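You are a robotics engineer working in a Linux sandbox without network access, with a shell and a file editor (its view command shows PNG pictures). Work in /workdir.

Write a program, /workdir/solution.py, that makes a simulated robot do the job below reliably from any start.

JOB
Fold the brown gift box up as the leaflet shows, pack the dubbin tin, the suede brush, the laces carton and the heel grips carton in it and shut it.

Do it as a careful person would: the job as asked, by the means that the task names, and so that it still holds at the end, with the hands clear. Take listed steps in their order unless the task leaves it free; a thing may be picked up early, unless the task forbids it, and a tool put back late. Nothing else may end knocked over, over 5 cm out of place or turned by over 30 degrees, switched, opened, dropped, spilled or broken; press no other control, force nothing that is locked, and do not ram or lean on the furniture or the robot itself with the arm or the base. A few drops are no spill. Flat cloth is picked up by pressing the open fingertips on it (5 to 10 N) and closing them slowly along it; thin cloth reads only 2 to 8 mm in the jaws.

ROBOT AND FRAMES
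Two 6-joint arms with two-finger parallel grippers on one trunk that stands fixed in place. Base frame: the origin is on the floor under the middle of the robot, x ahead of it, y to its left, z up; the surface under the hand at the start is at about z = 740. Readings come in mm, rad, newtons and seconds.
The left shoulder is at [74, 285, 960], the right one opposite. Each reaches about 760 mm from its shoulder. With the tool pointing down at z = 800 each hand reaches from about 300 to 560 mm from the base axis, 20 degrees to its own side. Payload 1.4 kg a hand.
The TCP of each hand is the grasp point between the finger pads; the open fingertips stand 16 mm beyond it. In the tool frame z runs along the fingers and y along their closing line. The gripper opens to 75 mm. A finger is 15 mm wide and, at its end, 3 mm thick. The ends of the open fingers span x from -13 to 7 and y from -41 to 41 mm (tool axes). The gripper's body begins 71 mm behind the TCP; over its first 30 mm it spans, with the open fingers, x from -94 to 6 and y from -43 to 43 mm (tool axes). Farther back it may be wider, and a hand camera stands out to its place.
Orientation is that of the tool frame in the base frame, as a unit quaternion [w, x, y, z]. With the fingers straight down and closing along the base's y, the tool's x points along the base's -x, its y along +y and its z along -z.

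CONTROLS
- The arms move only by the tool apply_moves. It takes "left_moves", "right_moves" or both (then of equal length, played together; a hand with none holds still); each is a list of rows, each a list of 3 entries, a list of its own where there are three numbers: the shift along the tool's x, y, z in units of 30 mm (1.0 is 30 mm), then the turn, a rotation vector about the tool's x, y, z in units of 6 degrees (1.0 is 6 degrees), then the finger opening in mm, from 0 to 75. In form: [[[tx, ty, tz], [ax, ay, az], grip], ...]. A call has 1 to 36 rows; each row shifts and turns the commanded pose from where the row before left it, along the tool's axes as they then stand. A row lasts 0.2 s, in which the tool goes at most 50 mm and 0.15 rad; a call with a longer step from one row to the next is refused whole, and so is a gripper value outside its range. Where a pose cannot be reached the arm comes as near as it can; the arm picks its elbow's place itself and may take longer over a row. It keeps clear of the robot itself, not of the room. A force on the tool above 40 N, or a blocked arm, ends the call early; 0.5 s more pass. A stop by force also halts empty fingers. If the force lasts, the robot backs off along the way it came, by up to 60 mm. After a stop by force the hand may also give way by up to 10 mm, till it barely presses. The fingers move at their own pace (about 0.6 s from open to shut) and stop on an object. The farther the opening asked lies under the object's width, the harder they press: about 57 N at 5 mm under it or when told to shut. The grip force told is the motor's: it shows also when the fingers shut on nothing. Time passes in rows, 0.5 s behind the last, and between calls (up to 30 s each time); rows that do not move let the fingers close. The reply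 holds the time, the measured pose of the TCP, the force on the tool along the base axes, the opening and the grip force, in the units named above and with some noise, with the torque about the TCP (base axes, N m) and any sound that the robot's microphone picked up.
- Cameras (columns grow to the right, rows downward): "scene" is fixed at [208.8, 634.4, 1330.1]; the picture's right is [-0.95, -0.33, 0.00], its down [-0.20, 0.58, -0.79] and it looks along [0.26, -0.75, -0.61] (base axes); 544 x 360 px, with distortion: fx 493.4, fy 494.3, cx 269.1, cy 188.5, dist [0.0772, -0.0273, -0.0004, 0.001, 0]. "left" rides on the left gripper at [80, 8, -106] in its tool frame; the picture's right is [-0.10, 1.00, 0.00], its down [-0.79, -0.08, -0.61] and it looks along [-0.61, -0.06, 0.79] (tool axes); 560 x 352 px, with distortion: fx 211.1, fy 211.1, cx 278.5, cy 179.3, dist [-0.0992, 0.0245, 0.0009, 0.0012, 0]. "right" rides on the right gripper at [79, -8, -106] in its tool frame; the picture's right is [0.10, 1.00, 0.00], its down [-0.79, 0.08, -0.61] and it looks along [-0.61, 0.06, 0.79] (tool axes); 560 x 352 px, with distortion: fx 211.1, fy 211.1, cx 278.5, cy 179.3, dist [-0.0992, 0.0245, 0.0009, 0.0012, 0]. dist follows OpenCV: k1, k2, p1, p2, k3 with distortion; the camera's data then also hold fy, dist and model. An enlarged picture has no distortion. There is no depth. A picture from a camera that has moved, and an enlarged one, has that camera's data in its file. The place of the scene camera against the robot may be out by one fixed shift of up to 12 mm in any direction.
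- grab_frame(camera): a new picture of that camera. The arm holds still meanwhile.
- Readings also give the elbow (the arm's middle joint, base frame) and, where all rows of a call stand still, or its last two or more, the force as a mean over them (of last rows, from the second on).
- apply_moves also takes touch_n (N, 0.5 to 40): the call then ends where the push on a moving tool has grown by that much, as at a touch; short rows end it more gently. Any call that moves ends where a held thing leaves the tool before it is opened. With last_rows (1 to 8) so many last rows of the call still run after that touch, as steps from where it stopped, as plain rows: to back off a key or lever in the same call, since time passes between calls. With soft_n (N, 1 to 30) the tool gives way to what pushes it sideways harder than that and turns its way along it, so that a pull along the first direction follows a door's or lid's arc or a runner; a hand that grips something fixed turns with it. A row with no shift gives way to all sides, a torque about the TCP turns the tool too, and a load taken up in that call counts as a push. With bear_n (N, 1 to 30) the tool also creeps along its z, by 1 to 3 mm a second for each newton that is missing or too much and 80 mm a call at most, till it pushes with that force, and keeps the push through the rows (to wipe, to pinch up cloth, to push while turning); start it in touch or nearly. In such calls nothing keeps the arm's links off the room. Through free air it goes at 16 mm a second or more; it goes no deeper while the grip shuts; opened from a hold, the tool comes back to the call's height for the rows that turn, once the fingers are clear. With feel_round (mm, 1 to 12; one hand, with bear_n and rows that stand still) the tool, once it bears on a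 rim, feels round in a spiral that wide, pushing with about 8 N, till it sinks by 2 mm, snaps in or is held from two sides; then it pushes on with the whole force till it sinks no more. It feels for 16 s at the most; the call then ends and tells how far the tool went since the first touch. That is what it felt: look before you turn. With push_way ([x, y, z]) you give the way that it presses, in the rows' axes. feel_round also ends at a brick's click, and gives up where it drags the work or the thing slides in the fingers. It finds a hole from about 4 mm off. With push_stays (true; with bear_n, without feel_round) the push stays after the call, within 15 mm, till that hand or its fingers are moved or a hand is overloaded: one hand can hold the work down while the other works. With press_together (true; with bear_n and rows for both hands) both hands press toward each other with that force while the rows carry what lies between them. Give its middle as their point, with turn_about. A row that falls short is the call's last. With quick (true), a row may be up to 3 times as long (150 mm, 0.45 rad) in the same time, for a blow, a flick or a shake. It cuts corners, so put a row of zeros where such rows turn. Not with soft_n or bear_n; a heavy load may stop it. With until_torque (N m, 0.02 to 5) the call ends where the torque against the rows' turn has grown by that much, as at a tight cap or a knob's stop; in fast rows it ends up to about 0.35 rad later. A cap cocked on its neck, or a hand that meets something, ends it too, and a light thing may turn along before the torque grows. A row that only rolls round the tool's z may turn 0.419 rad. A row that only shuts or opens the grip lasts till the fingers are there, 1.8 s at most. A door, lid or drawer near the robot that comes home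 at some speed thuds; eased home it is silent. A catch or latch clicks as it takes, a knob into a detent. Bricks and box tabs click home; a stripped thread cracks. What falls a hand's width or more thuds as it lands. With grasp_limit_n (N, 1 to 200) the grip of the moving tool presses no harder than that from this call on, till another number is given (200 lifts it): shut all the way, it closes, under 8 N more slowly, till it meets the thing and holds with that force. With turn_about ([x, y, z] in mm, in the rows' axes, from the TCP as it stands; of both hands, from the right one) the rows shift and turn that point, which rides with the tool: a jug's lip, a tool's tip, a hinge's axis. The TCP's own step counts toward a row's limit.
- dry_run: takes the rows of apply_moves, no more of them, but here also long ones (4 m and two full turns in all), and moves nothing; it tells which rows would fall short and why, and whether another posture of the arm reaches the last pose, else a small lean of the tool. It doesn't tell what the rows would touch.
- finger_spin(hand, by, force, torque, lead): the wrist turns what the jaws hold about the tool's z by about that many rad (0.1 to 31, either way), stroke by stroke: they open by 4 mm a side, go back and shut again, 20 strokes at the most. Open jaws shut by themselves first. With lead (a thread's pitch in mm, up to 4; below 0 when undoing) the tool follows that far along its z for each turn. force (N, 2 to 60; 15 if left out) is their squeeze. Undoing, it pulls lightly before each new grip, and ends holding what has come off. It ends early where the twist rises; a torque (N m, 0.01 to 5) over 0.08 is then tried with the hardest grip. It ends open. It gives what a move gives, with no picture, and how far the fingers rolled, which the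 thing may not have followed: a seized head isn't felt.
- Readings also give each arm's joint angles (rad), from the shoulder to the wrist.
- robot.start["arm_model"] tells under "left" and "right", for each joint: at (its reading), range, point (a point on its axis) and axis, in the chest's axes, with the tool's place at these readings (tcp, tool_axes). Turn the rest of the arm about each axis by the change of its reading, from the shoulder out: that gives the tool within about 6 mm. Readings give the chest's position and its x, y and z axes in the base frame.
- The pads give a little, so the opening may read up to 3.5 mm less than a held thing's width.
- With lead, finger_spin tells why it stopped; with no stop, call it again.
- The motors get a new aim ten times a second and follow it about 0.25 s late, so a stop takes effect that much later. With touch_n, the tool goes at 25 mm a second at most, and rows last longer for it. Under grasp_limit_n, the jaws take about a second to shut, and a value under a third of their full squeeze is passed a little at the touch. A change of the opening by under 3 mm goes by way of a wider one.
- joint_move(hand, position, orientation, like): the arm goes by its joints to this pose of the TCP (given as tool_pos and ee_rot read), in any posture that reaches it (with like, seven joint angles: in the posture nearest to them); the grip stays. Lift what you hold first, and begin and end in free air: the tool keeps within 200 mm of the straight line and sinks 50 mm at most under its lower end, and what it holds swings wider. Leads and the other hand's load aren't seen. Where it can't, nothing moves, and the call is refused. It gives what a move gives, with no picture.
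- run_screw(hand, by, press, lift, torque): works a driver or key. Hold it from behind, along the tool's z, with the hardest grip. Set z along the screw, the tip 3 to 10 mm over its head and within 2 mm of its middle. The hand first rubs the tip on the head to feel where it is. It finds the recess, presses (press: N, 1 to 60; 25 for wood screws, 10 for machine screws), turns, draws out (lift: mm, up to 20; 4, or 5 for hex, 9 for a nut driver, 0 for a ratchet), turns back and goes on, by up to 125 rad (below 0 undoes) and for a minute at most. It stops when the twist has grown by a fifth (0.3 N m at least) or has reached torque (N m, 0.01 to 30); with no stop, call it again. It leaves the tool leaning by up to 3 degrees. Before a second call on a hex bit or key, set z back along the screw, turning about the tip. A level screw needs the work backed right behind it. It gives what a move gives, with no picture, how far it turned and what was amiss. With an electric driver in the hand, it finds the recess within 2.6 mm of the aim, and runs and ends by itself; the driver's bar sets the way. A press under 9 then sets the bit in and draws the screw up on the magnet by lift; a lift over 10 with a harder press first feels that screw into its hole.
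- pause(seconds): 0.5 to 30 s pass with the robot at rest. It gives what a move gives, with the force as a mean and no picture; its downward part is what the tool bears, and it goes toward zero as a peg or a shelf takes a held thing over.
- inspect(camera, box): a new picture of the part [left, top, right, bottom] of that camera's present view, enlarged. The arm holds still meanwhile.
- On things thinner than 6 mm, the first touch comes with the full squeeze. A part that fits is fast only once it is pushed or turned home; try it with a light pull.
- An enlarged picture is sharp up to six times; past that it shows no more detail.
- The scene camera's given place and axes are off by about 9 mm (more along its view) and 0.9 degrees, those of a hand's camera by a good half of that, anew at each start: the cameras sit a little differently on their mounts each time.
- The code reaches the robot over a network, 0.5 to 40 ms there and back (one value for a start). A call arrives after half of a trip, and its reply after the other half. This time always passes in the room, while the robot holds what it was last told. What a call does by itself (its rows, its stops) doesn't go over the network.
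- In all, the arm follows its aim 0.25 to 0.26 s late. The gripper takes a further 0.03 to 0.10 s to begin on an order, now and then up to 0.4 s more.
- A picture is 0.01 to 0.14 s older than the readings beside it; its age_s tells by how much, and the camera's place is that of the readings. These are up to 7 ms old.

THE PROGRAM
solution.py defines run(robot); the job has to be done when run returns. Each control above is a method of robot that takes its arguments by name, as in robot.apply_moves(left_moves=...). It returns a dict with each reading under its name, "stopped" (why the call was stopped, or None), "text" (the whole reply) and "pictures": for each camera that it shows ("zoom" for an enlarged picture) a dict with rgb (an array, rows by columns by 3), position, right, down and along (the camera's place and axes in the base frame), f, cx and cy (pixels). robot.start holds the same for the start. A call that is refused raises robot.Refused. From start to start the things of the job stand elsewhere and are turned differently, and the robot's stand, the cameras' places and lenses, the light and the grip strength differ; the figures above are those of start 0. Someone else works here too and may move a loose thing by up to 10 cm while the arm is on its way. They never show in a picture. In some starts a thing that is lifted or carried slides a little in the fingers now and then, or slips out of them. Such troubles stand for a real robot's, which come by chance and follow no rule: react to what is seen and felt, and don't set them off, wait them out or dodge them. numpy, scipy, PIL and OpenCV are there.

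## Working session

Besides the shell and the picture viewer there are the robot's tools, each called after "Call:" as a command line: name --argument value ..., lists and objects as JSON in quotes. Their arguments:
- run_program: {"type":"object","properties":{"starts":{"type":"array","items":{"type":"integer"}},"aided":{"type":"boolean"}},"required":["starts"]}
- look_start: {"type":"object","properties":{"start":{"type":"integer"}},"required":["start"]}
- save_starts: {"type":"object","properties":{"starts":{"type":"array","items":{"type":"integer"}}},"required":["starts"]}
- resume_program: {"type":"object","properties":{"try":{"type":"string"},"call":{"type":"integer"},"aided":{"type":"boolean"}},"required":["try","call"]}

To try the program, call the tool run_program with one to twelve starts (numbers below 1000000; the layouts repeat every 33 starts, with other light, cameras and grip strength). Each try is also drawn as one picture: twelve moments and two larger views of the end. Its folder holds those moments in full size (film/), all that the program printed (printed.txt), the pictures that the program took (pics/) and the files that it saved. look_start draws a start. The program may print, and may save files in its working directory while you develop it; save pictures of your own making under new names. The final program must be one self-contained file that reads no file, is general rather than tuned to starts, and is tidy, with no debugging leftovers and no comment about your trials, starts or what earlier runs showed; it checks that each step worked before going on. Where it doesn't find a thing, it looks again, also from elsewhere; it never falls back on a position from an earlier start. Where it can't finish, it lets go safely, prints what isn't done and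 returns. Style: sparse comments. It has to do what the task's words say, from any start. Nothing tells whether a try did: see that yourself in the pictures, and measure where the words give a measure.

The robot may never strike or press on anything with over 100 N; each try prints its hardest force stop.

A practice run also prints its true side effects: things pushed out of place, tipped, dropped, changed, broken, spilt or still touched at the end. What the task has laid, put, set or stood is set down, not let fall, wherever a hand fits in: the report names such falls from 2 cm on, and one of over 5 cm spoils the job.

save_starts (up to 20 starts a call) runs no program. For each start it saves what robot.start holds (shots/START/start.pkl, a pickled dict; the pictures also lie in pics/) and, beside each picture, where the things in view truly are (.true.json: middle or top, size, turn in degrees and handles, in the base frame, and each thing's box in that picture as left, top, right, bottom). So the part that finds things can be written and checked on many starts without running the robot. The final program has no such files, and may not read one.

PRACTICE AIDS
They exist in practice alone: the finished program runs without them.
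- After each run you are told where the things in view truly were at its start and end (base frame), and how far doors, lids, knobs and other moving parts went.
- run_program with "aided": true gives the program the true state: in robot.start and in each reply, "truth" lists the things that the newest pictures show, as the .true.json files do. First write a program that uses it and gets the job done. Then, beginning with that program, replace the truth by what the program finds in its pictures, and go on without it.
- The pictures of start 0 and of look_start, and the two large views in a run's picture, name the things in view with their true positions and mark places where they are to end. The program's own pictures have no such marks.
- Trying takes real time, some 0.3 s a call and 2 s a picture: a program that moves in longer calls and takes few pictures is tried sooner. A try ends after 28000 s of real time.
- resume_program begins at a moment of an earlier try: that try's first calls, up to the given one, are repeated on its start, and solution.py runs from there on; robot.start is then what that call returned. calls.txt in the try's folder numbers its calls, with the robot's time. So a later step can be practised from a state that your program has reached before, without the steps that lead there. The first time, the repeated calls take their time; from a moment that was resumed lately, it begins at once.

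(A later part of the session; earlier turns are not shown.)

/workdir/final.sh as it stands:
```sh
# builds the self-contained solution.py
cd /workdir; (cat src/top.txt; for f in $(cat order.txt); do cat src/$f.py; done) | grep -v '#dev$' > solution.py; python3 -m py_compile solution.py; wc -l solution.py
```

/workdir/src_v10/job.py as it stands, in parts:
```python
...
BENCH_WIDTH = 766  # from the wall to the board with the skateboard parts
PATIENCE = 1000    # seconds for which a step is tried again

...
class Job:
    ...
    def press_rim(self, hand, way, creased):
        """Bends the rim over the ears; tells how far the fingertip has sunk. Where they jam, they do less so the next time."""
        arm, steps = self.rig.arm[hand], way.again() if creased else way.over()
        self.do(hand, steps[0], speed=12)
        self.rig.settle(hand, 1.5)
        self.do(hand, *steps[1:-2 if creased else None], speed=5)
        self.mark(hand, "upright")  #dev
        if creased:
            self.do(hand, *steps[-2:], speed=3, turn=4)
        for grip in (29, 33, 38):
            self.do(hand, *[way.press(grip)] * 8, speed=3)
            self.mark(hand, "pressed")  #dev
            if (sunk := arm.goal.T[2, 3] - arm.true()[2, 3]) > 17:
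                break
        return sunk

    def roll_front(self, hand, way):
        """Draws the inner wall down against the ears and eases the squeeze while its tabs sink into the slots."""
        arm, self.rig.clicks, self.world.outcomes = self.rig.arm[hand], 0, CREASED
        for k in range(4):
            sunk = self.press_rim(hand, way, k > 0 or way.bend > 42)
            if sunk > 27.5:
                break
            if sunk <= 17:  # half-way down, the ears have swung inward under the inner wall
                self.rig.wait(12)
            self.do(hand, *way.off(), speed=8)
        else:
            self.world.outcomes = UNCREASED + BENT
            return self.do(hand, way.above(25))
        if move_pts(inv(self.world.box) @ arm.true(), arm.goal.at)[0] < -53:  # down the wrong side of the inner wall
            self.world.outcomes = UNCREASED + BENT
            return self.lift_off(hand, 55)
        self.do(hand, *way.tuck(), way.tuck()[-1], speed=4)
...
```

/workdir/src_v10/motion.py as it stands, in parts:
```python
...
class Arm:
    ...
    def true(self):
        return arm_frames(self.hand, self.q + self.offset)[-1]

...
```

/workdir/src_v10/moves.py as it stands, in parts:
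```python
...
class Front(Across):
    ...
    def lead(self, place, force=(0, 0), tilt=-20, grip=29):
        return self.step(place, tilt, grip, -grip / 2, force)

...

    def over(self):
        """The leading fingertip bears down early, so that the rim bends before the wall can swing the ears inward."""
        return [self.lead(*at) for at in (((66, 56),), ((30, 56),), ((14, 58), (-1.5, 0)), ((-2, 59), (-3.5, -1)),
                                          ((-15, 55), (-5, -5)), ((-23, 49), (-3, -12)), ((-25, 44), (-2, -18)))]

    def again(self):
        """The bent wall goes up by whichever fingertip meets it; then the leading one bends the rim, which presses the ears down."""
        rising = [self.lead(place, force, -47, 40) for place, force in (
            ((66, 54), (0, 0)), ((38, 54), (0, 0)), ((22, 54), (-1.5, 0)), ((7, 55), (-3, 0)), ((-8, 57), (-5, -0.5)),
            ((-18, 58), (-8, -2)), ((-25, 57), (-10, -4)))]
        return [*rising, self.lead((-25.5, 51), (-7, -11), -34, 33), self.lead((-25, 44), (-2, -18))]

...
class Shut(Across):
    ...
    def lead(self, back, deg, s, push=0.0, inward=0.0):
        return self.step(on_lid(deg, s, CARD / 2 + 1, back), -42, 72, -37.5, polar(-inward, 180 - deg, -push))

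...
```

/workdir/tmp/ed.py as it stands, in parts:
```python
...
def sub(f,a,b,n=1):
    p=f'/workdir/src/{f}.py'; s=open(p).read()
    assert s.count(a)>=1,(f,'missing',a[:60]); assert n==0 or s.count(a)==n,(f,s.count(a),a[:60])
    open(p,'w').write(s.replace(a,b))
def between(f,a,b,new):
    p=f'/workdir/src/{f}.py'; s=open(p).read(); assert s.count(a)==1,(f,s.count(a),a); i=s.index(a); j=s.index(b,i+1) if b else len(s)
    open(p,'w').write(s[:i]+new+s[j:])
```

```bash
cd /workdir; for d in runs/08[34]_*; do echo -n "${d#runs/} "; grep -h "^[0-9]* \(upright\|pressed\)" $d/dev.txt 2>/dev/null | head -2 | sed -E 's/box\[[^]]*\][^ ]* //; s/ [LR]be=[0-9]+//g; s/ w [0-9.]+ [0-9.]+//; s/err \[[^]]*\] //; s/^[0-9]+ //' | tr -s ' ' | tr '\n' '|'; echo; done | cut -c1-230; grep -n "#dev" src/job.py | tail -32 | cut -c1-200; cat b.sh
```

```text
083_start131 upright at [-34.8 -0.3 57.3] F [-8.7 -3.1 4. ] wt=51 iw=10 fw=94 Lfe=112 Rfe=125 Rs=81 Ls=78|pressed at [-40.2 -1.9 38.2] F [-1.7 1.5 25.6] wt=72 iw=15 fw=92 Lfe=116 Rfe=119 Rs=85 Ls=85|
083_start132 upright at [-38.1 1.5 55.3] F [-8.1 8.3 0.5] wt=48 iw=10 fw=95 Lfe=122 Rfe=138 Ls=79|pressed at [-39.4 0. 38.4] F [-2. 2.7 26.1] wt=68 iw=15 fw=93 Lfe=117 Rfe=118 Ls=83|
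083_start133 upright at [-36.2 -0.3 58.2] F [-8.2 1.4 1.9] wt=49 iw=13 fw=94 Lfe=110 Rfe=129 Rs=82 Ls=78|pressed at [-41.4 -2.4 40.9] F [-3.1 2.3 25.5] wt=68 iw=19 fw=92 Lfe=115 Rfe=118 Rs=84|
083_start134 upright at [-35. -0.3 60.1] F [-6.5 -5.1 1.3] wt=38 iw=19 fw=95 Lfe=117 Rfe=134 Rs=80|pressed at [-38.7 -3.6 43. ] F [-1.2 0.7 26.4] wt=55 iw=23 fw=96 Lfe=124 Rfe=127 Rs=78 Ls=79|
083_start138 
083_start143 upright at [-35.4 -1.2 59.3] F [-8.4 7.4 0.6] wt=47 iw=10 fw=94 Lfe=115 Rfe=119 Ls=80|pressed at [-39.5 -2.6 39.7] F [-2.2 2.5 26.4] wt=65 iw=15 fw=94 Lfe=120 Rfe=121 Ls=82|
083_start147 upright at [-37.6 -0.2 53.8] F [-7.1 3.5 0.4] wt=48 fw=102 iw=5 Lfe=140 Rfe=148 Rs=73 Ls=70|pressed at [-34.7 -2.5 40.9] F [-1.7 1.4 26.8] wt=57 iw=8 fw=105 Lfe=149 Rfe=149 Ls=70|
083_start151 upright at [-35.2 2.5 56.4] F [-7. -4.8 2.4] wt=39 iw=13 fw=101 Lfe=134 Rfe=147 Rs=74|pressed at [-34.9 -0.4 43. ] F [-2.8 1.3 26.5] wt=51 iw=16 fw=105 Lfe=149 Rfe=149 Rs=70|
083_start158 upright at [-35. -1.3 59.7] F [-7.5 -8.5 5.5] wt=46 iw=9 fw=95 Lfe=118 Rfe=131 Rs=80|pressed at [-39.8 -2.4 43.1] F [-2.5 -0.2 26.5] wt=62 iw=12 fw=96 Lfe=126 Rfe=128 Rs=78|
083_start160 upright at [-36. -4.2 58.8] F [-7.7 8.7 1.5] wt=50 iw=10 fw=93 Rfe=118 Lfe=112 Rs=81 Ls=80|pressed at [-41.6 -6.1 40.4] F [-1.9 1.3 26.6] wt=75 iw=14 fw=92 Rfe=118 Lfe=116 Rs=86 Ls=86|
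084_start164 upright at [-49.1 -0.5 50.2] F [-9.4 -9.7 8.2] wt=44 fw=95 iw=10 Lfe=111 Rfe=130 Rs=81|pressed at [-48.4 -2.5 39.5] F [-3.8 2.7 27.1] wt=60 iw=12 fw=95 Lfe=120 Rfe=125 Rs=79|
084_start165 upright at [-46.8 -1. 53.4] F [-8.6 7.5 2.9] wt=24 fw=96 iw=26 Lfe=124 Rfe=138 Rs=81 Ls=78|pressed at [-43.1 -2.2 39. ] F [-1.5 2.4 25.6] wt=45 iw=29 fw=98 Lfe=131 Rfe=134 Rs=74 Ls=75|
084_start167 upright at [-49.4 -0.1 51.3] F [-7.9 -7.3 6.1] wt=27 fw=98 iw=5 Lfe=128 Rfe=145 Rs=77|pressed at [-38.2 -0.1 16.2] F [ 0.9 0.2 16.4] wt=123 fw=104 iw=4 Lfe=170 Rfe=170 Rs=66 Ls=66|
084_start170 upright at [-50.3 -0.8 49. ] F [ -9.2 -10.1 8.2] wt=47 fw=94 iw=4 Lfe=120 Rfe=125 Rs=81 Ls=80|pressed at [-48. -2.3 37.9] F [-2.2 2.8 26. ] wt=64 iw=6 fw=97 Lfe=128 Rfe=131 Rs=77 Ls=77|
084_start171 upright at [-46.4 -2.4 52.4] F [-7.5 4.7 6. ] wt=48 fw=96 iw=10 Lfe=125 Rfe=140 Rs=81|pressed at [-44.3 -4.3 43.8] F [-3.2 1.6 26.8] wt=56 iw=10 fw=100 Rfe=138 Lfe=136 Rs=72|
084_start173 upright at [-47.4 -0.7 50.2] F [-6.8 6.5 4.5] wt=54 fw=95 iw=8 Lfe=121 Rfe=130 Rs=81|pressed at [-47.6 -3. 43.5] F [-4.3 2.2 29.4] wt=65 iw=9 fw=95 Lfe=124 Rfe=126 Rs=79|
084_start178 upright at [-47.6 -3.3 52. ] F [-8. 4.1 5.9] wt=39 fw=95 iw=18 Rfe=130 Lfe=123 Rs=81 Ls=79|pressed at [-45.8 -4.7 42.9] F [-3.7 2.2 28.4] wt=53 iw=19 fw=98 Lfe=131 Rfe=134 Rs=75|
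084_start179 upright at [-46.7 0.3 52.3] F [-7.1 -7.4 7.7] wt=50 fw=94 iw=10 Lfe=122 Rfe=123 Rs=80|pressed at [-46.5 -0.8 42.1] F [-3.4 2. 27.8] wt=63 iw=11 fw=96 Lfe=128 Rfe=130 Rs=78|
084_start184 upright at [-51.1 1.4 53.5] F [-9.9 -8.3 8.4] wt=41 fw=95 iw=9 Lfe=114 Rfe=136 Rs=82|pressed at [-46.2 -1.1 44.4] F [-3. 0.8 26.8] wt=57 iw=9 fw=102 Lfe=144 Rfe=143 Rs=72|
084_start190 upright at [-49.2 -2.7 50.9] F [-7.7 4.8 7.2] wt=46 fw=96 iw=9 Lfe=124 Rfe=139 Rs=81 Ls=77|pressed at [-45.7 -4.6 42.2] F [-2.8 2.4 29.2] wt=56 iw=9 fw=101 Rfe=138 Lfe=136 Rs=71|
084_start191 upright at [-46.4 -1.7 54.2] F [-8.1 -6.7 8.3] wt=38 fw=95 iw=17 Lfe=115 Rfe=135 Rs=81|pressed at [-46.3 -4.1 44.9] F [-3.9 1.1 27.9] wt=54 iw=19 fw=96 Lfe=122 Rfe=128 Rs=78|
084_start194 upright at [-50.3 -2.4 49.1] F [-7.7 4.9 5.8] wt=53 fw=93 iw=8 Lfe=115 Rfe=126 Rs=83 Ls=81|pressed at [-50.9 -4. 40.1] F [-5.1 -0.7 28.4] wt=69 iw=9 fw=94 Rfe=121 Lfe=120 Rs=82 Ls=82|
375:        print("way", name, round(best[0], 1), best[1], best[2].flip, best[2].lean, best[2].frame[:3, 3])  #dev
386:        print("way", name, hand, {k: v for k, v in way.__dict__.items() if k in ("flip", "lean", "first", "last")}, move_pts(hold.T, hold.at), hold.T[:3, 2])  #dev
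410:        print("   rest", round(rest), "foot", round(way.foot), "slant", round(slant, 1), "span", round(span - meets, 1), "outward", round(outward, 1), arm.squeeze)  #dev
426:        print("   bite", self.rig.arm[hand].width, self.rig.arm[hand].squeeze)  #dev
430:        self.mark(hand, "tipped")  #dev
446:        print("   most", most, "w", round(arm.width, 1), "shut", round(shut, 1))  #dev
447:        self.mark(hand, "tipped")  #dev
450:            goal > 110 and self.mark(hand, "curled")  #dev
495:        self.mark(hand, "end")  #dev
510:        self.mark(hand, "upright")  #dev
515:            self.mark(hand, "pressed")  #dev
537:        self.mark(hand, "tuck")  #dev
542:        self.mark(hand, "squeezed")  #dev
552:            self.mark(hand, "dragged")  #dev
566:            self.mark(hand, "swept")  #dev
585:        self.mark(hand, "seated")  #dev
615:            self.mark(hand, "swept")  #dev
638:            print("pick", name, round(best[0], 1), hand, grasp.lean, grasp.slant, A[:2, 3], round(heading(A[:3, 0])), B[:2, 3], round(heading(B[:3, 0])))  #dev
650:            print("   carry", len(route), round(max(s.T[2, 3] for s in route) - TABLE))  #dev
657:            self.mark(hand, "gripped")  #dev
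676:        print("   DROPPED", fall[:3, 3])  #dev
686:        self.mark(hand, "down")  #dev
724:                self.inside(hand, item)  #dev
760:        self.mark("right", "claw")  #dev
782:        self.mark("left", "landed")  #dev
785:        self.mark("left", "bent")  #dev
787:        self.mark("left", "lowered")  #dev
790:        self.mark("left", "off")  #dev
809:                print("   print", round(low, 2), round(level, 2), round(high, 2), tsum(W.reply))  #dev
826:        print("shut", [(round(w[0], 1), w[2].flip, w[2].lean) for w in (push, tuck)])  #dev
889:                print("TROUBLE", self.robot.n, repr(trouble)[:110], [f.name + str(f.lineno) for f in traceback.extract_tb(trouble.__traceback__)][1:4])  #dev
890:                self.mark("left", "trouble", "scene")  #dev
cd /workdir; (for f in $(cat order.txt); do cat src/$f.py; done; cat tmp/head.py ${1:-tmp/e.py}) > solution.py; python3 -m py_compile solution.py
```

```bash
cd /workdir; cat tmp/head.py | cut -c1-200 | head -90; echo ----; cat tmp/e.py | head -40; grep -l "fold_front\|roll_front" tmp/*.py | grep -v "tmp/p[0-9]" | xargs ls -lt | head; sed -n 22,32p src/job.py; sed -n 379,392p src/job.py; sed -n 221,237p src/job.py
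```

```text
import sys,glob,os,pickle,copy,traceback; sys.path.insert(0,'/workdir')
from dev import *
TN={'front':'front wall','rim':'wall top','inner':'inner wall','back':'back wall','lid':'lid','flap':'lid flap'}
for _s,_n in((1,'left'),(-1,'right')):
    TN['side',_s]=_n+' side'; TN['front ear',_s]=_n+' front ear'; TN['back ear',_s]=_n+' back ear'; TN['wing',_s]=_n+' lid wing'
T0=time.time(); LIMIT=3500
_pic=World.picture
def _picture(W,hand,held=None):
    v=_pic(W,hand,held)
    W.rig.robot.meta[W.rig.robot.n]=dict(mean=W.mean.copy(),cov=W.cov.copy(),mount=W.rig.arm[hand].mount,mask=np.packbits(v.mask))
    return v
World.picture=_picture
def errs(W,r):
    T={t['name']:t for t in r.get('truth') or []}; B=true_box(T.values(),pose,rot,EZ); out=''
    if B is not None: out=f"d{(W.place[:2]-B[:2,3]).round().astype(int).tolist()}{wrap(W.place[2]-heading(B[:3,0])):+.0f}"
    for k,n in TN.items():
        t=T.get('brown gift box '+n)
        if t and abs(t['now']-W.angles[k])>4: out+=f" !{SHORT[n]}~{W.angles[k]:.0f}"
    return out
_take=World.take
def _tk(W,hand,*a,**k):
    ok=_take(W,hand,*a,**k); print(W.rig.robot.n,'look',hand,'ok' if ok else 'BAD',f'q={W.fit.quality:.2f} n={W.fit.count}',errs(W,W.reply),tsum(W.reply)); return ok
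World.take=_tk
_print=print
def print(*a):
    with open('dev.txt','a') as f: _print(*a,file=f)
def mark(J,h,tag='',cam=None,box=None):
    if time.time()-T0>LIMIT: raise RuntimeError('time')
    if not J.robot.start.get('truth'): return
    rig=J.rig; a=rig.arm[h]; W=J.world; snd=[l for l in rig.last['text'].split('\n') if 'sound' in l.lower() or 'click' in l.lower()]
    r=rig.robot.inspect(camera=cam or h,box=list(box)) if box else rig.robot.grab_frame(camera=cam or h)
    T=inv(W.box)@a.true(); G=inv(W.box)@a.goal.T
    print(rig.robot.n,tag,'at',move_pts(T,a.goal.at),'err',move_pts(T,a.goal.at)-move_pts(G,a.goal.at),'F',a.force@W.box[:3,:3],'w',a.width,rig.last[h+'_grip_force'],tsum(r),*snd)
Job.mark=mark
def zoom(J,p=(0,0,20),half=90):
    v=View(J.scene0); c=v.pixels(move_pts(J.world.box,p)); c=np.clip(c,(half,half*.66),v.size-(half,half*.66))
    J.robot.inspect(camera='scene',box=[int(c[0]-half),int(c[1]-half*.66),int(c[0]+half),int(c[1]+half*.66)])
def ckpt(J,name):
    r=J.robot; r.pause(seconds=0.5); J.rig.note(r.log[-1][2])
    W={k:v for k,v in J.world.__dict__.items() if k not in('rig','fit','view','reply','seen')}
    arms={h:{**a.__dict__,'goal':a.goal.__dict__} for h,a in J.rig.arm.items()}
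    j={k:v for k,v in J.__dict__.items() if k not in('robot','rig','world')}; j['clicks']=J.rig.clicks
    for k in('items','packed'): j[k]={n:(i.T,tuple(i.size)) for n,i in j[k].items()}
    os.makedirs('/workdir/ck',exist_ok=True)
    pickle.dump((name,r.n,W,arms,j),open(f"ck_{name}_{r.n}_{J.rig.last['clock']:.1f}.pkl",'wb')); print('CKPT',name,'call',r.n)
def restore(J):
    fs=sorted(glob.glob(f"/workdir/runs/*/ck_*_{J.robot.start['clock']:.1f}.pkl"),key=os.path.getmtime)
    mid=None
    if not fs:
        fs=glob.glob(MID[0]); mid=pickle.load(open(MID[1],'rb'))[MID[2]][3]
    name,n,W,arms,j=pickle.load(open(fs[-1],'rb')); J.robot.n=n; J.robot.n0=n
    J.world=World.__new__(World); J.world.__dict__.update(W); J.world.rig=J.rig; J.rig.clicks=j.pop('clicks',0); J.__dict__.update(j)
    for k in('items','packed'): setattr(J,k,{n:Item(n,*a) for n,a in getattr(J,k).items()})
    for h,a in arms.items():
        g=Step(np.eye(4),0); g.__dict__.update(a['goal']); J.rig.arm[h].__dict__.update({**a,'goal':g})
    if mid:
        for h,(aim,T,qg,way) in mid.items():
            a=J.rig.arm[h]; a.aim,a.q_goal,a.way=aim,qg,way; a.goal=Step(T,a.goal.grip); a.update(J.robot.start)
    print('resumed',name,n); return name
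def run(robot):
    global T0; T0=time.time(); robot=Logged(robot); J=Job(robot); rig=J.rig; n=None; t0=time.time()
    robot.extra=lambda:{h:(a.aim.copy(),a.goal.T.copy(),a.q_goal.copy(),a.way.copy()) for h,a in rig.arm.items()}
    try:
        done=restore(J) if robot.start['clock']>0.01 else None
        if done is None: J.scene0=robot.start['pictures']['scene']
        STAGES=[(n.replace('the ','').replace(' ','-'),f) for n,f in stages(J)]; names=[n for n,_ in STAGES]
        for n,f in STAGES[names.index(done)+1 if done in names else 0:]:
            if not J.attempt(n, f): raise Trouble('gave up')
            ckpt(J,n); print('   cpu',round(time.process_time()),'real',round(time.time()-t0))
            if n=='find-things': item_errs(J); print(J.low,J.high,J.work)
            if n.startswith('pack'): lies(J,'scene')
        J.finish(); print('END',tsum(robot.grab_frame(camera='scene')))
        _print('ALL DONE',robot.n,round(time.time()-t0))
    except Exception as e:
        str(e)=='gave up' or print(traceback.format_exc()); _print('TROUBLE in',n,robot.n,repr(e))
        for c in('scene','left','right'): print(robot.n+1,tsum(robot.grab_frame(camera=c)))
    finally: robot.save()
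def item_errs(J):
    for t in J.robot.start.get('truth') or []:
        if t['name'] in J.items:
            T=J.items[t['name']].T; print('   item',t['name'],T[:2,3]-t['centre'][:2],round((heading(T[:3,0])-t['yaw']+90)%180-90))
def lies(J,cam):
    for t in J.robot.grab_frame(camera=cam).get('truth') or []:
        if t['name'] in J.packed: print('   lies',t['name'],move_pts(inv(J.world.box),t['centre']),round(wrap(t['yaw']-J.world.place[2])),t['tilt'])
def inside(J,hand,item):
    W=J.world; view=W.picture(hand); W.take(hand,view); at=item.T[:2,3]
    print("   inside",[(round(float(v),2),(p[:2]-at).round().tolist()) for v,p in search_item(view,pose(p=-CARD*EZ)@W.camera(hand),item,at-30,at+30)[:2]])
Job.inside=inside
----
def stages(J): return J.steps()
-rw-r--r-- 1 agent agent 1901 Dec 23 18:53 tmp/f1.py
-rw-r--r-- 1 agent agent 4117 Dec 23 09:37 tmp/e_chain.py
class Job:
    def __init__(self, robot):
        self.robot, self.rig = robot, Rig(robot)
        self.world = World(self.rig, (430, -90, 0))
        self.items, self.packed, self.walls, self.edges, self.used = {}, {}, [], [], []
        self.low, self.high = vec(310, -440), vec(630, 225)  # the part of the bench that is known to be free
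        self.edge, self.work, self.placed = BENCH[0][0], None, False
        self.load, self.grasp = None, ("none",)

    # ------------------------------------------------------------ getting about

    def take_places(self, name):
        W = self.world
        ways, held = fold_moves(name, W.angles)
        self.varied(ways)
        _, hand, way, hold = self.within_reach(name, lambda box: choose(
            self.rig.arm, box, ways, held, self.room(box), self.room(box, {"back": 92, "lid": 14}) if name == "back" else None))
        self.used.append(way.key)
        print("way", name, hand, {k: v for k, v in way.__dict__.items() if k in ("flip", "lean", "first", "last")}, move_pts(hold.T, hold.at), hold.T[:3, 2])  #dev
        self.travel(hand, way.above(45).moved(W.box))
        self.look(hand)
        self.travel(OTHER[hand], hold.slack(45).moved(W.box))
        self.do(OTHER[hand], hold.slack(2), hold, speed=12)
        return hand, way, hold

    def survey(self):
        W = self.world
        self.find_box(vec(430, -90), 260, np.arange(-180, 180, 4))
        self.find_items(ITEMS, *BENCH)
        if self.walls:
            self.low[1], self.high[1] = max(self.walls) + 10, min(self.walls) + BENCH_WIDTH
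        card = move_pts(W.box, np.c_[MARKS[:, :2], 0 * MARKS[:, 0]])
        things = np.concatenate([move_pts(item.T, item.sole()) for item in self.items.values()])
        self.low = np.minimum(self.low, things.min(0)[:2] - (0, 32))
        self.high = np.max([self.high, things.max(0)[:2] + (15, 26), card.max(0)[:2] + 5], 0)
        scene = View(self.robot.start["pictures"]["scene"])
        self.edge = min(max(self.edges + search_edge(scene, scene.T), default=305), self.low[0] - 8, 305)
        print("edge", self.edges, self.edge)  #dev
        self.work = vec(np.clip(max(self.high[0] - 260, self.edge + 140), 405, 440), np.clip(self.low[1] + 452, -60, 10), -98)

    # ------------------------------------------------------------ moving the box
```

```bash
cd /workdir; cat > tmp/p_last.py <<'E'
from ed import *
between("moves",'    def over(self):','    def again(self):','''    def over(self):
        """The wall swings the ears inward far enough to back the inner wall, so that the rim bends, but does not flatten them."""
        return [self.lead(*at) for at in (((66, 56),), ((30, 56),), ((14, 58), (-1.5, 0)), ((-2, 59), (-4, -1)),
                                          ((-15, 55), (-7, -4.5)), ((-23, 49), (-5.5, -12)), ((-25, 44), (-3.3, -18)))]

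''')
sub("job","arm.true()[2, 3]) > 17:\n","arm.true()[2, 3]) > (17 if creased else 6):\n")
sub("job","            sunk = self.press_rim(hand, way, k > 0 or way.bend > 42)\n","            creased = k > 0 or way.bend > 42\n            sunk = self.press_rim(hand, way, creased)\n")
sub("job","            if sunk <= 17:  # half-way down, the ears have swung inward under the inner wall\n","            if sunk <= (17 if creased else 6):  # lower down, it is the ears or the wrong crease that give way\n")
sub("job","PATIENCE = 1000    #","PATIENCE = 700     #")
E
cat tmp/ed.py ed.py 2>/dev/null | head -20; ./py tmp/p_last.py; sed -n 136,151p src/moves.py; sed -n 504,532p src/job.py; sed -n 8,12p src/job.py; cat tmp/f1.py | head -40; for s in 211 212 213 214 215 216 217 218 219 220; do echo $s $(stat -c %y runs/086_start$s/calls.txt | cut -c12-19) $(stat -c %y runs/086_start$s/pics/000_scene.png | cut -c12-19); done
```

```text
import sys
def sub(f,a,b,n=1):
    p=f'/workdir/src/{f}.py'; s=open(p).read()
    assert s.count(a)>=1,(f,'missing',a[:60]); assert n==0 or s.count(a)==n,(f,s.count(a),a[:60])
    open(p,'w').write(s.replace(a,b))
def between(f,a,b,new):
    p=f'/workdir/src/{f}.py'; s=open(p).read(); assert s.count(a)==1,(f,s.count(a),a); i=s.index(a); j=s.index(b,i+1) if b else len(s)
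    open(p,'w').write(s[:i]+new+s[j:])
        return [self.pad(p) for p in ((-10, 72), (10, 76), (36, 73), (60, 73), (70, 90), (102, 90))]

    def over(self):
        """The wall swings the ears inward far enough to back the inner wall, so that the rim bends, but does not flatten them."""
        return [self.lead(*at) for at in (((66, 56),), ((30, 56),), ((14, 58), (-1.5, 0)), ((-2, 59), (-4, -1)),
                                          ((-15, 55), (-7, -4.5)), ((-23, 49), (-5.5, -12)), ((-25, 44), (-3.3, -18)))]

    def again(self):
        """The bent wall goes up by whichever fingertip meets it; then the leading one bends the rim, which presses the ears down."""
        rising = [self.lead(place, force, -47, 40) for place, force in (
            ((66, 54), (0, 0)), ((38, 54), (0, 0)), ((22, 54), (-1.5, 0)), ((7, 55), (-3, 0)), ((-8, 57), (-5, -0.5)),
            ((-18, 58), (-8, -2)), ((-25, 57), (-10, -4)))]
        return [*rising, self.lead((-25.5, 51), (-7, -11), -34, 33), self.lead((-25, 44), (-2, -18))]

    def off(self):
        return [self.lead(*at) for at in (((-24, 46), (-1, -6)), ((-18, 58),), ((0, 65),), ((30, 64),), ((52, 64),))]
    def press_rim(self, hand, way, creased):
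        """Bends the rim over the ears; tells how far the fingertip has sunk. Where they jam, they do less so the next time."""
        arm, steps = self.rig.arm[hand], way.again() if creased else way.over()
        self.do(hand, steps[0], speed=12)
        self.rig.settle(hand, 1.5)
        self.do(hand, *steps[1:-2 if creased else None], speed=5)
        self.mark(hand, "upright")  #dev
        if creased:
            self.do(hand, *steps[-2:], speed=3, turn=4)
        for grip in (29, 33, 38):
            self.do(hand, *[way.press(grip)] * 8, speed=3)
            self.mark(hand, "pressed")  #dev
            if (sunk := arm.goal.T[2, 3] - arm.true()[2, 3]) > (17 if creased else 6):
                break
        return sunk

    def roll_front(self, hand, way):
        """Draws the inner wall down against the ears and eases the squeeze while its tabs sink into the slots."""
        arm, self.rig.clicks, self.world.outcomes = self.rig.arm[hand], 0, CREASED
        for k in range(4):
            creased = k > 0 or way.bend > 42
            sunk = self.press_rim(hand, way, creased)
            if sunk > 27.5:
                break
            if sunk <= (17 if creased else 6):  # lower down, it is the ears or the wrong crease that give way
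                self.rig.wait(12)
            self.do(hand, *way.off(), speed=8)
        else:
            self.world.outcomes = UNCREASED + BENT
    ((445, 170, 910, 0), (470, -280, 910, 0)), ((320, 50, 935, -20), (320, -170, 950, 20)))]
BENCH = (170, -530), (730, 300)
BENCH_WIDTH = 766  # from the wall to the board with the skateboard parts
PATIENCE = 700     # seconds for which a step is tried again

from fake import *
import io,contextlib,traceback
from multiprocessing import Pool
def one(s):
    J=fake_job(s); W=J.world; out=io.StringIO(); t=time.time(); stage='survey'; mer=[]
    with contextlib.redirect_stdout(out):
      try:
        J.survey()
        for sd in(1,-1):
            stage='side'; h,w=J.one_way(('side',sd),lever_moves(('side',sd))); J.travel(h,w.set_for(0).stand(-2,75,up=55).moved(W.box)); W.expect(('side',sd),86)
        stage='shift'; J.shift_box(J.work)
        if 'short' not in sys.argv:
          for n in(('front ear',1),('front ear',-1),('back ear',-1),('back ear',1)): stage=n; J.fold_ear(n)
          stage='pry'; h,w=J.one_way('rim',lever_moves('rim')); J.travel(h,w.set_for(0).stand(-2,75,up=55).moved(W.box)); W.expect('rim',14); stage='front'; J.fold_front(); W.believe(*W.supposing(CREASED[1])); J.fold_front(); W.believe(*W.supposing(CREASED[-1])); J.seat(0); W.outcomes=[]
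          for n,a in((('wing',1),88),(('wing',-1),88),('flap',54)):
            stage=n; h,w=J.one_way(n,lever_moves(n)); J.travel(h,w.set_for(0).stand(-2,75,up=55).moved(W.box)); W.expect(n,a)
          stage='back'; J.fold_back()
        else:
          for k,v in FOLDED.items(): W.expect(k,v)
        for n in ITEMS: stage=n; J.pack(n)
        stage='shut'; J.shut(); stage='ok'
      except Trouble as e: stage=f'{stage}: {e} '+str([f.name+str(f.lineno) for f in traceback.extract_tb(e.__traceback__)])
    txt=out.getvalue(); open(f'tmp/fake/{s}.txt','w').write(txt)
    return f"{s} {stage} t={time.time()-t:.0f} sides {[l.split()[3] for l in txt.split(chr(10)) if l.startswith('way (') and 'side' in l]} picks {txt.count('carry')} shifts {txt.count('shift')} work {J.work} bounds {J.low} {J.high}"
if __name__=='__main__':
    os.makedirs('tmp/fake',exist_ok=True)
    for l in Pool(2).imap(one,[int(a) for a in sys.argv[1:] if a.isdigit()] or range(33)): print(l,flush=True)
211 00:00:00 00:00:00
212 00:00:00 00:00:00
213 00:00:00 00:00:00
214 00:00:00 00:00:00
215 00:00:00 00:00:00
216 00:00:00 00:00:00
217 00:00:00 00:00:00
218 00:00:00 00:00:00
219 00:00:00 00:00:00
220 00:00:00 00:00:00
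```

```bash
cd /workdir; cat runs/084_*/printed.txt | head -12; sh b.sh; (timeout 100 ./py tmp/f1.py 3 2>&1 | tail -3 | cut -c1-250); sh final.sh; ./py tmp/lint.py; diff solution.py final_v10.py
```

```text
ALL DONE 750 2095
TROUBLE in roll-front-wall-over 1055 RuntimeError('time')
ALL DONE 813 2251
ALL DONE 1051 2673
ALL DONE 754 2073
TROUBLE in roll-front-wall-over 534 Trouble('gave up')
ALL DONE 737 2049
ALL DONE 781 2067
ALL DONE 826 2281
ALL DONE 771 2073
ALL DONE 999 2571
ALL DONE 777 2135
    raise value
TypeError: Front.again() takes 1 positional argument but 2 were given
2486 solution.py
undefined set()
unused defs ['run']
unused attrs set()
unused consts set()
self attrs never set set()
long lines 1 151
1312,1314c1312,1314
<         """The wall swings the ears inward far enough to back the inner wall, so that the rim bends, but does not flatten them."""
<         return [self.lead(*at) for at in (((66, 56),), ((30, 56),), ((14, 58), (-1.5, 0)), ((-2, 59), (-4, -1)),
<                                           ((-15, 55), (-7, -4.5)), ((-23, 49), (-5.5, -12)), ((-25, 44), (-3.3, -18)))]
---
>         """The leading fingertip bears down early, so that the rim bends before the wall can swing the ears inward."""
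>         return [self.lead(*at) for at in (((66, 56),), ((30, 56),), ((14, 58), (-1.5, 0)), ((-2, 59), (-3.5, -1)),
>                                           ((-15, 55), (-5, -5)), ((-23, 49), (-3, -12)), ((-25, 44), (-2, -18)))]
1623c1623
< PATIENCE = 700     # seconds for which a step is tried again
---
> PATIENCE = 1000    # seconds for which a step is tried again
2110c2110
<             if (sunk := arm.goal.T[2, 3] - arm.true()[2, 3]) > (17 if creased else 6):
---
>             if (sunk := arm.goal.T[2, 3] - arm.true()[2, 3]) > 17:
2118,2119c2118
<             creased = k > 0 or way.bend > 42
<             sunk = self.press_rim(hand, way, creased)
---
>             sunk = self.press_rim(hand, way, k > 0 or way.bend > 42)
2122c2121
<             if sunk <= (17 if creased else 6):  # lower down, it is the ears or the wrong crease that give way
---
>             if sunk <= 17:  # half-way down, the ears have swung inward under the inner wall
```

```bash
cd /workdir; grep -n "again(" fake.py tmp/fake.py dev.py solution.py 2>/dev/null | cut -c1-160; awk 'length>150{print FILENAME": "FNR": "$0}' solution.py final_v10.py; cp solution.py final_v11.py; rm -rf src_v11; cp -r src src_v11; python3 -m py_compile solution.py && echo ok
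```

```text
fake.py:52:    J.do(h,*way.again(c),way.press(29),*way.off(),*way.again(),way.press(38)); return True
solution.py:1316:    def again(self):
solution.py:1338:        return [self.above(30), *([] if self.raised else self.sweep()[1::3]), *self.again()[::3], self.press(29), self.tuck()[-1]]
solution.py:2102:        arm, steps = self.rig.arm[hand], way.again() if creased else way.over()
solution.py: 2283:         arm, above = self.rig.arm[hand], grasp.at(66, -75).moved(min(item.alike(item.T), key=lambda T: gap(T @ grasp.T, self.rig.arm[hand].true())[1]))
final_v10.py: 2282:         arm, above = self.rig.arm[hand], grasp.at(66, -75).moved(min(item.alike(item.T), key=lambda T: gap(T @ grasp.T, self.rig.arm[hand].true())[1]))
ok
```

Call:
run_program --starts '[221,222,223,224,225,226,227,228,229,230]'

```text
start 221: the program ran to its end; ended at 1180 s after 539 calls; force stops 0; side effects: none; picture: runs/087_start221/film.png
truly, at the start (base frame, mm): brown gift box middle [414.0, -37.0, 741.0], turned -91.0 degrees; dubbin tin middle [404.0, 183.0, 751.0], turned 107.0 degrees; brown gift box inside top [416.0, -37.0, 743.0], turned -91.0 degrees; suede brush middle [505.0, 241.0, 753.0], turned 24.0 degrees; laces carton middle [370.0, -364.0, 749.0], turned -131.0 degrees; heel grips carton middle [551.0, -352.0, 749.0], turned 39.0 degrees; skate wheel middle [342.0, 457.0, 776.0], turned 0.0 degrees; skate wheel middle [342.0, 377.0, 776.0], turned 0.0 degrees; brown gift box right front ear middle [321.0, -159.0, 741.0], turned to -0.0 degrees (shut 90.0, open 0.0); brown gift box right side middle [412.0, -160.0, 741.0], turned to 0.0 degrees (shut 90.0, open 0.0); yellow cone cushion middle [423.0, 417.0, 754.0], turned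 -90.0 degrees; blue barrel cushion middle [423.0, 472.0, 754.0], turned -90.0 degrees; thumb nut middle [423.0, 362.0, 756.0], turned -90.0 degrees; toe stop middle [485.0, 362.0, 769.0], turned -90.0 degrees; parts board middle [463.0, 417.0, 759.0], turned -90.0 degrees; cushion washer middle [488.0, 417.0, 760.0], turned -90.0 degrees
truly, at the end (base frame, mm): brown gift box middle [425.0, 10.0, 741.0], turned 168.0 degrees; dubbin tin middle [405.0, 240.0, 751.0], turned 107.0 degrees; brown gift box inside top [425.0, 8.0, 743.0], turned 168.0 degrees; suede brush middle [505.0, 241.0, 753.0], turned 24.0 degrees; laces carton middle [370.0, -364.0, 749.0], turned -131.0 degrees; heel grips carton middle [551.0, -352.0, 749.0], turned 39.0 degrees; skate wheel middle [342.0, 377.0, 776.0], turned 0.0 degrees; skate wheel middle [342.0, 457.0, 776.0], turned 0.0 degrees; thumb nut middle [423.0, 362.0, 756.0], turned -90.0 degrees; yellow cone cushion middle [423.0, 417.0, 754.0], turned -90.0 degrees; toe stop middle [485.0, 362.0, 769.0], turned -90.0 degrees; blue barrel cushion middle [423.0, 472.0, 754.0], turned -90.0 degrees; brown gift box lid flap middle [392.0, -148.0, 891.0], turned to 59.0 degrees (shut 90.0, open 0.0); parts board middle [463.0, 417.0, 759.0], turned -90.0 degrees; cushion washer middle [488.0, 417.0, 760.0], turned -90.0 degrees; brown gift box right lid wing middle [306.0, -88.0, 836.0], turned to 91.0 degrees (shut 90.0, open 0.0)
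truly, parts that move: brown gift box right front ear turns from 90 (shut) to 0 (open) degrees: -0 at the start, -17.1 to 144.5 on the way, 89.5 at the end; brown gift box right side turns from 90 (shut) to 0 (open) degrees: 0 at the start, 0 to 142 on the way, 89.1 at the end; brown gift box left side turns from 90 (shut) to 0 (open) degrees: 0 at the start, 0 to 140.4 on the way, 89 at the end; brown gift box left back ear turns from 90 (shut) to 0 (open) degrees: 0 at the start, -12.6 to 139 on the way, 85.6 at the end; brown gift box left front ear turns from 90 (shut) to 0 (open) degrees: -0 at the start, -12.7 to 140.3 on the way, 89.5 at the end; brown gift box right back ear turns from 90 (shut) to 0 (open) degrees: 0 at the start, -17.1 to 143.3 on the way, 85.6 at the end; brown gift box front wall turns from 90 (shut) to 0 (open) degrees: -0 at the start, -5 to 92.2 on the way, 89.3 at the end; brown gift box wall top turns from 90 (shut) to 0 (open) degrees: -0 at the start, -0.3 to 98.7 on the way, 90.2 at the end
Could not pack the laces carton: no free way for the laces carton.
Could not pack the laces carton: no free way for the laces carton.
Could not pack the laces carton: no free way for the laces carton.
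Could not pack the laces carton: no free way for the laces carton.
Could not pack the laces carton: no free way for the laces carton.
Could not pack the laces carton: no free way for the laces carton.
Could not pack the laces carton: no free way for the laces carton.
Could not pack the laces carton: no free way for the laces carton.
Not done: pack the laces carton; pack the heel grips carton; pack the suede brush; pack the dubbin tin; shut the lid

start 222: the program ran to its end; ended at 1402 s after 662 calls; force stops 0; side effects: none; picture: runs/087_start222/film.png
truly, at the start (base frame, mm): brown gift box middle [438.0, -124.0, 741.0], turned -87.0 degrees; dubbin tin middle [520.0, 150.0, 751.0], turned -102.0 degrees; brown gift box inside top [440.0, -124.0, 743.0], turned -87.0 degrees; suede brush middle [386.0, 117.0, 753.0], turned -44.0 degrees; laces carton middle [367.0, -418.0, 749.0], turned 51.0 degrees; heel grips carton middle [578.0, -310.0, 749.0], turned 177.0 degrees; brown gift box right front ear middle [354.0, -253.0, 741.0], turned to -0.0 degrees (shut 90.0, open 0.0); brown gift box left front ear middle [340.0, -7.0, 741.0], turned to -0.0 degrees (shut 90.0, open 0.0); brown gift box right side middle [446.0, -247.0, 741.0], turned to 0.0 degrees (shut 90.0, open 0.0); brown gift box front wall middle [349.0, -130.0, 741.0], turned to -0.0 degrees (shut 90.0, open 0.0); brown gift box wall top middle [324.0, -131.0, 741.0], turned to -0.0 degrees (shut 90.0, open 0.0); brown gift box inner wall middle [300.0, -133.0, 741.0], turned to 0.0 degrees (shut 90.0, open 0.0); brown gift box left side middle [431.0, -2.0, 741.0], turned to 0.0 degrees (shut 90.0, open 0.0); brown gift box right back ear middle [534.0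, -242.0, 741.0], turned to 0.0 degrees (shut 90.0, open 0.0); brown gift box back wall middle [528.0, -119.0, 741.0], turned to -0.0 degrees (shut 90.0, open 0.0); brown gift box left back ear middle [520.0, 3.0, 741.0], turned to 0.0 degrees (shut 90.0, open 0.0)
truly, at the end (base frame, mm): brown gift box middle [411.0, -12.0, 741.0], turned 172.0 degrees; dubbin tin middle [361.0, 18.0, 754.0], turned -141.0 degrees; brown gift box inside top [411.0, -14.0, 743.0], turned 172.0 degrees; suede brush middle [459.0, 13.0, 756.0], turned -8.0 degrees; laces carton middle [362.0, -42.0, 752.0], turned -7.0 degrees; skate wheel middle [342.0, 327.0, 776.0], turned 0.0 degrees; skate wheel middle [342.0, 407.0, 776.0], turned 0.0 degrees; thumb nut middle [423.0, 312.0, 756.0], turned -90.0 degrees; yellow cone cushion middle [423.0, 367.0, 754.0], turned -90.0 degrees; blue barrel cushion middle [423.0, 422.0, 754.0], turned -90.0 degrees; parts board middle [463.0, 367.0, 759.0], turned -90.0 degrees; toe stop middle [485.0, 312.0, 769.0], turned -90.0 degrees; cushion washer middle [488.0, 367.0, 760.0], turned -90.0 degrees; cushion washer middle [488.0, 422.0, 760.0], turned -90.0 degrees; brown gift box right back ear middle [326.0, -66.0, 763.0], turned to 89.3 degrees (shut 90.0, open 0.0); brown gift box right front ear middle [346.0, 62.0, 763.0], turned to 89.5 degrees (shut 90.0, open 0.0)
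truly, parts that move: brown gift box right front ear turns from 90 (shut) to 0 (open) degrees: -0 at the start, -17.8 to 143.7 on the way, 89.5 at the end; brown gift box left front ear turns from 90 (shut) to 0 (open) degrees: -0 at the start, -14 to 128.6 on the way, 89.5 at the end; brown gift box right side turns from 90 (shut) to 0 (open) degrees: 0 at the start, 0 to 142.2 on the way, 89.8 at the end; brown gift box front wall turns from 90 (shut) to 0 (open) degrees: -0 at the start, -1.5 to 92.4 on the way, 89.3 at the end; brown gift box wall top turns from 90 (shut) to 0 (open) degrees: -0 at the start, -0.4 to 97.3 on the way, 90.2 at the end; brown gift box inner wall turns from 90 (shut) to 0 (open) degrees: 0 at the start, 0 to 111 on the way, 88.8 at the end; brown gift box left side turns from 90 (shut) to 0 (open) degrees: 0 at the start, 0 to 141 on the way, 89.8 at the end; brown gift box right back ear turns from 90 (shut) to 0 (open) degrees: 0 at the start, -17.8 to 143.1 on the way, 89.3 at the end
The box is folded, packed and shut.

start 223: the program ran to its end; ended at 1435 s after 702 calls; force stops 0; side effects: none; picture: runs/087_start223/film.png
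truly, at the start (base frame, mm): brown gift box middle [505.0, 16.0, 741.0], turned 87.0 degrees; dubbin tin middle [329.0, 230.0, 751.0], turned -77.0 degrees; brown gift box inside top [504.0, 16.0, 743.0], turned 87.0 degrees; suede brush middle [440.0, 247.0, 753.0], turned 95.0 degrees; laces carton middle [365.0, -201.0, 749.0], turned -66.0 degrees; heel grips carton middle [446.0, -261.0, 749.0], turned 160.0 degrees; skate wheel middle [342.0, 457.0, 776.0], turned 0.0 degrees; brown gift box left lid wing middle [324.0, -88.0, 741.0], turned to 0.0 degrees (shut 90.0, open 0.0); blue barrel cushion middle [423.0, 472.0, 754.0], turned -90.0 degrees; brown gift box left back ear middle [411.0, -102.0, 741.0], turned to 0.0 degrees (shut 90.0, open 0.0); skate wheel middle [342.0, 377.0, 776.0], turned 0.0 degrees; yellow cone cushion middle [423.0, 417.0, 754.0], turned -90.0 degrees; brown gift box lid middle [332.0, 25.0, 741.0], turned to -0.0 degrees (shut 90.0, open 0.0); brown gift box lid flap middle [253.0, 29.0, 741.0], turned to -0.0 degrees (shut 90.0, open 0.0); cushion washer middle [488.0, 472.0, 760.0], turned -90.0 degrees; brown gift box back wall middle [416.0, 20.0, 741.0], turned to -0.0 degrees (shut 90.0, open 0.0)
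truly, at the end (base frame, mm): brown gift box middle [399.0, 43.0, 741.0], turned 171.0 degrees; dubbin tin middle [349.0, 78.0, 754.0], turned -114.0 degrees; brown gift box inside top [398.0, 41.0, 743.0], turned 171.0 degrees; suede brush middle [442.0, 73.0, 756.0], turned 171.0 degrees; laces carton middle [357.0, 20.0, 752.0], turned -11.0 degrees; heel grips carton middle [437.0, 13.0, 752.0], turned 170.0 degrees; skate wheel middle [342.0, 377.0, 776.0], turned 0.0 degrees; skate wheel middle [342.0, 457.0, 776.0], turned 0.0 degrees; thumb nut middle [423.0, 362.0, 756.0], turned -90.0 degrees; yellow cone cushion middle [423.0, 417.0, 754.0], turned -90.0 degrees; blue barrel cushion middle [423.0, 472.0, 754.0], turned -90.0 degrees; toe stop middle [485.0, 362.0, 769.0], turned -90.0 degrees; parts board middle [463.0, 417.0, 759.0], turned -90.0 degrees; cushion washer middle [488.0, 417.0, 760.0], turned -90.0 degrees; cushion washer middle [488.0, 472.0, 760.0], turned -90.0 degrees; brown gift box wall top middle [409.0, 106.0, 785.0], turned to 89.7 degrees (shut 90.0, open 0.0)
truly, parts that move: brown gift box left lid wing turns from 90 (shut) to 0 (open) degrees: 0 at the start, 0 to 149.5 on the way, 87.6 at the end; brown gift box left back ear turns from 90 (shut) to 0 (open) degrees: 0 at the start, -10.8 to 139.6 on the way, 89.3 at the end; brown gift box lid turns from 90 (shut) to 0 (open) degrees: -0 at the start, -0.2 to 95.8 on the way, 95.8 at the end; brown gift box lid flap turns from 90 (shut) to 0 (open) degrees: -0 at the start, -0 to 114.1 on the way, 83.7 at the end; brown gift box back wall turns from 90 (shut) to 0 (open) degrees: -0 at the start, -1.7 to 90.6 on the way, 87.2 at the end; brown gift box right back ear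 turns from 90 (shut) to 0 (open) degrees: 0 at the start, -5.8 to 142.9 on the way, 89.3 at the end; brown gift box right side turns from 90 (shut) to 0 (open) degrees: 0 at the start, 0 to 137.2 on the way, 89.8 at the end; brown gift box right lid wing turns from 90 (shut) to 0 (open) degrees: 0 at the start, 0 to 156.6 on the way, 90.7 at the end
The box is folded, packed and shut.

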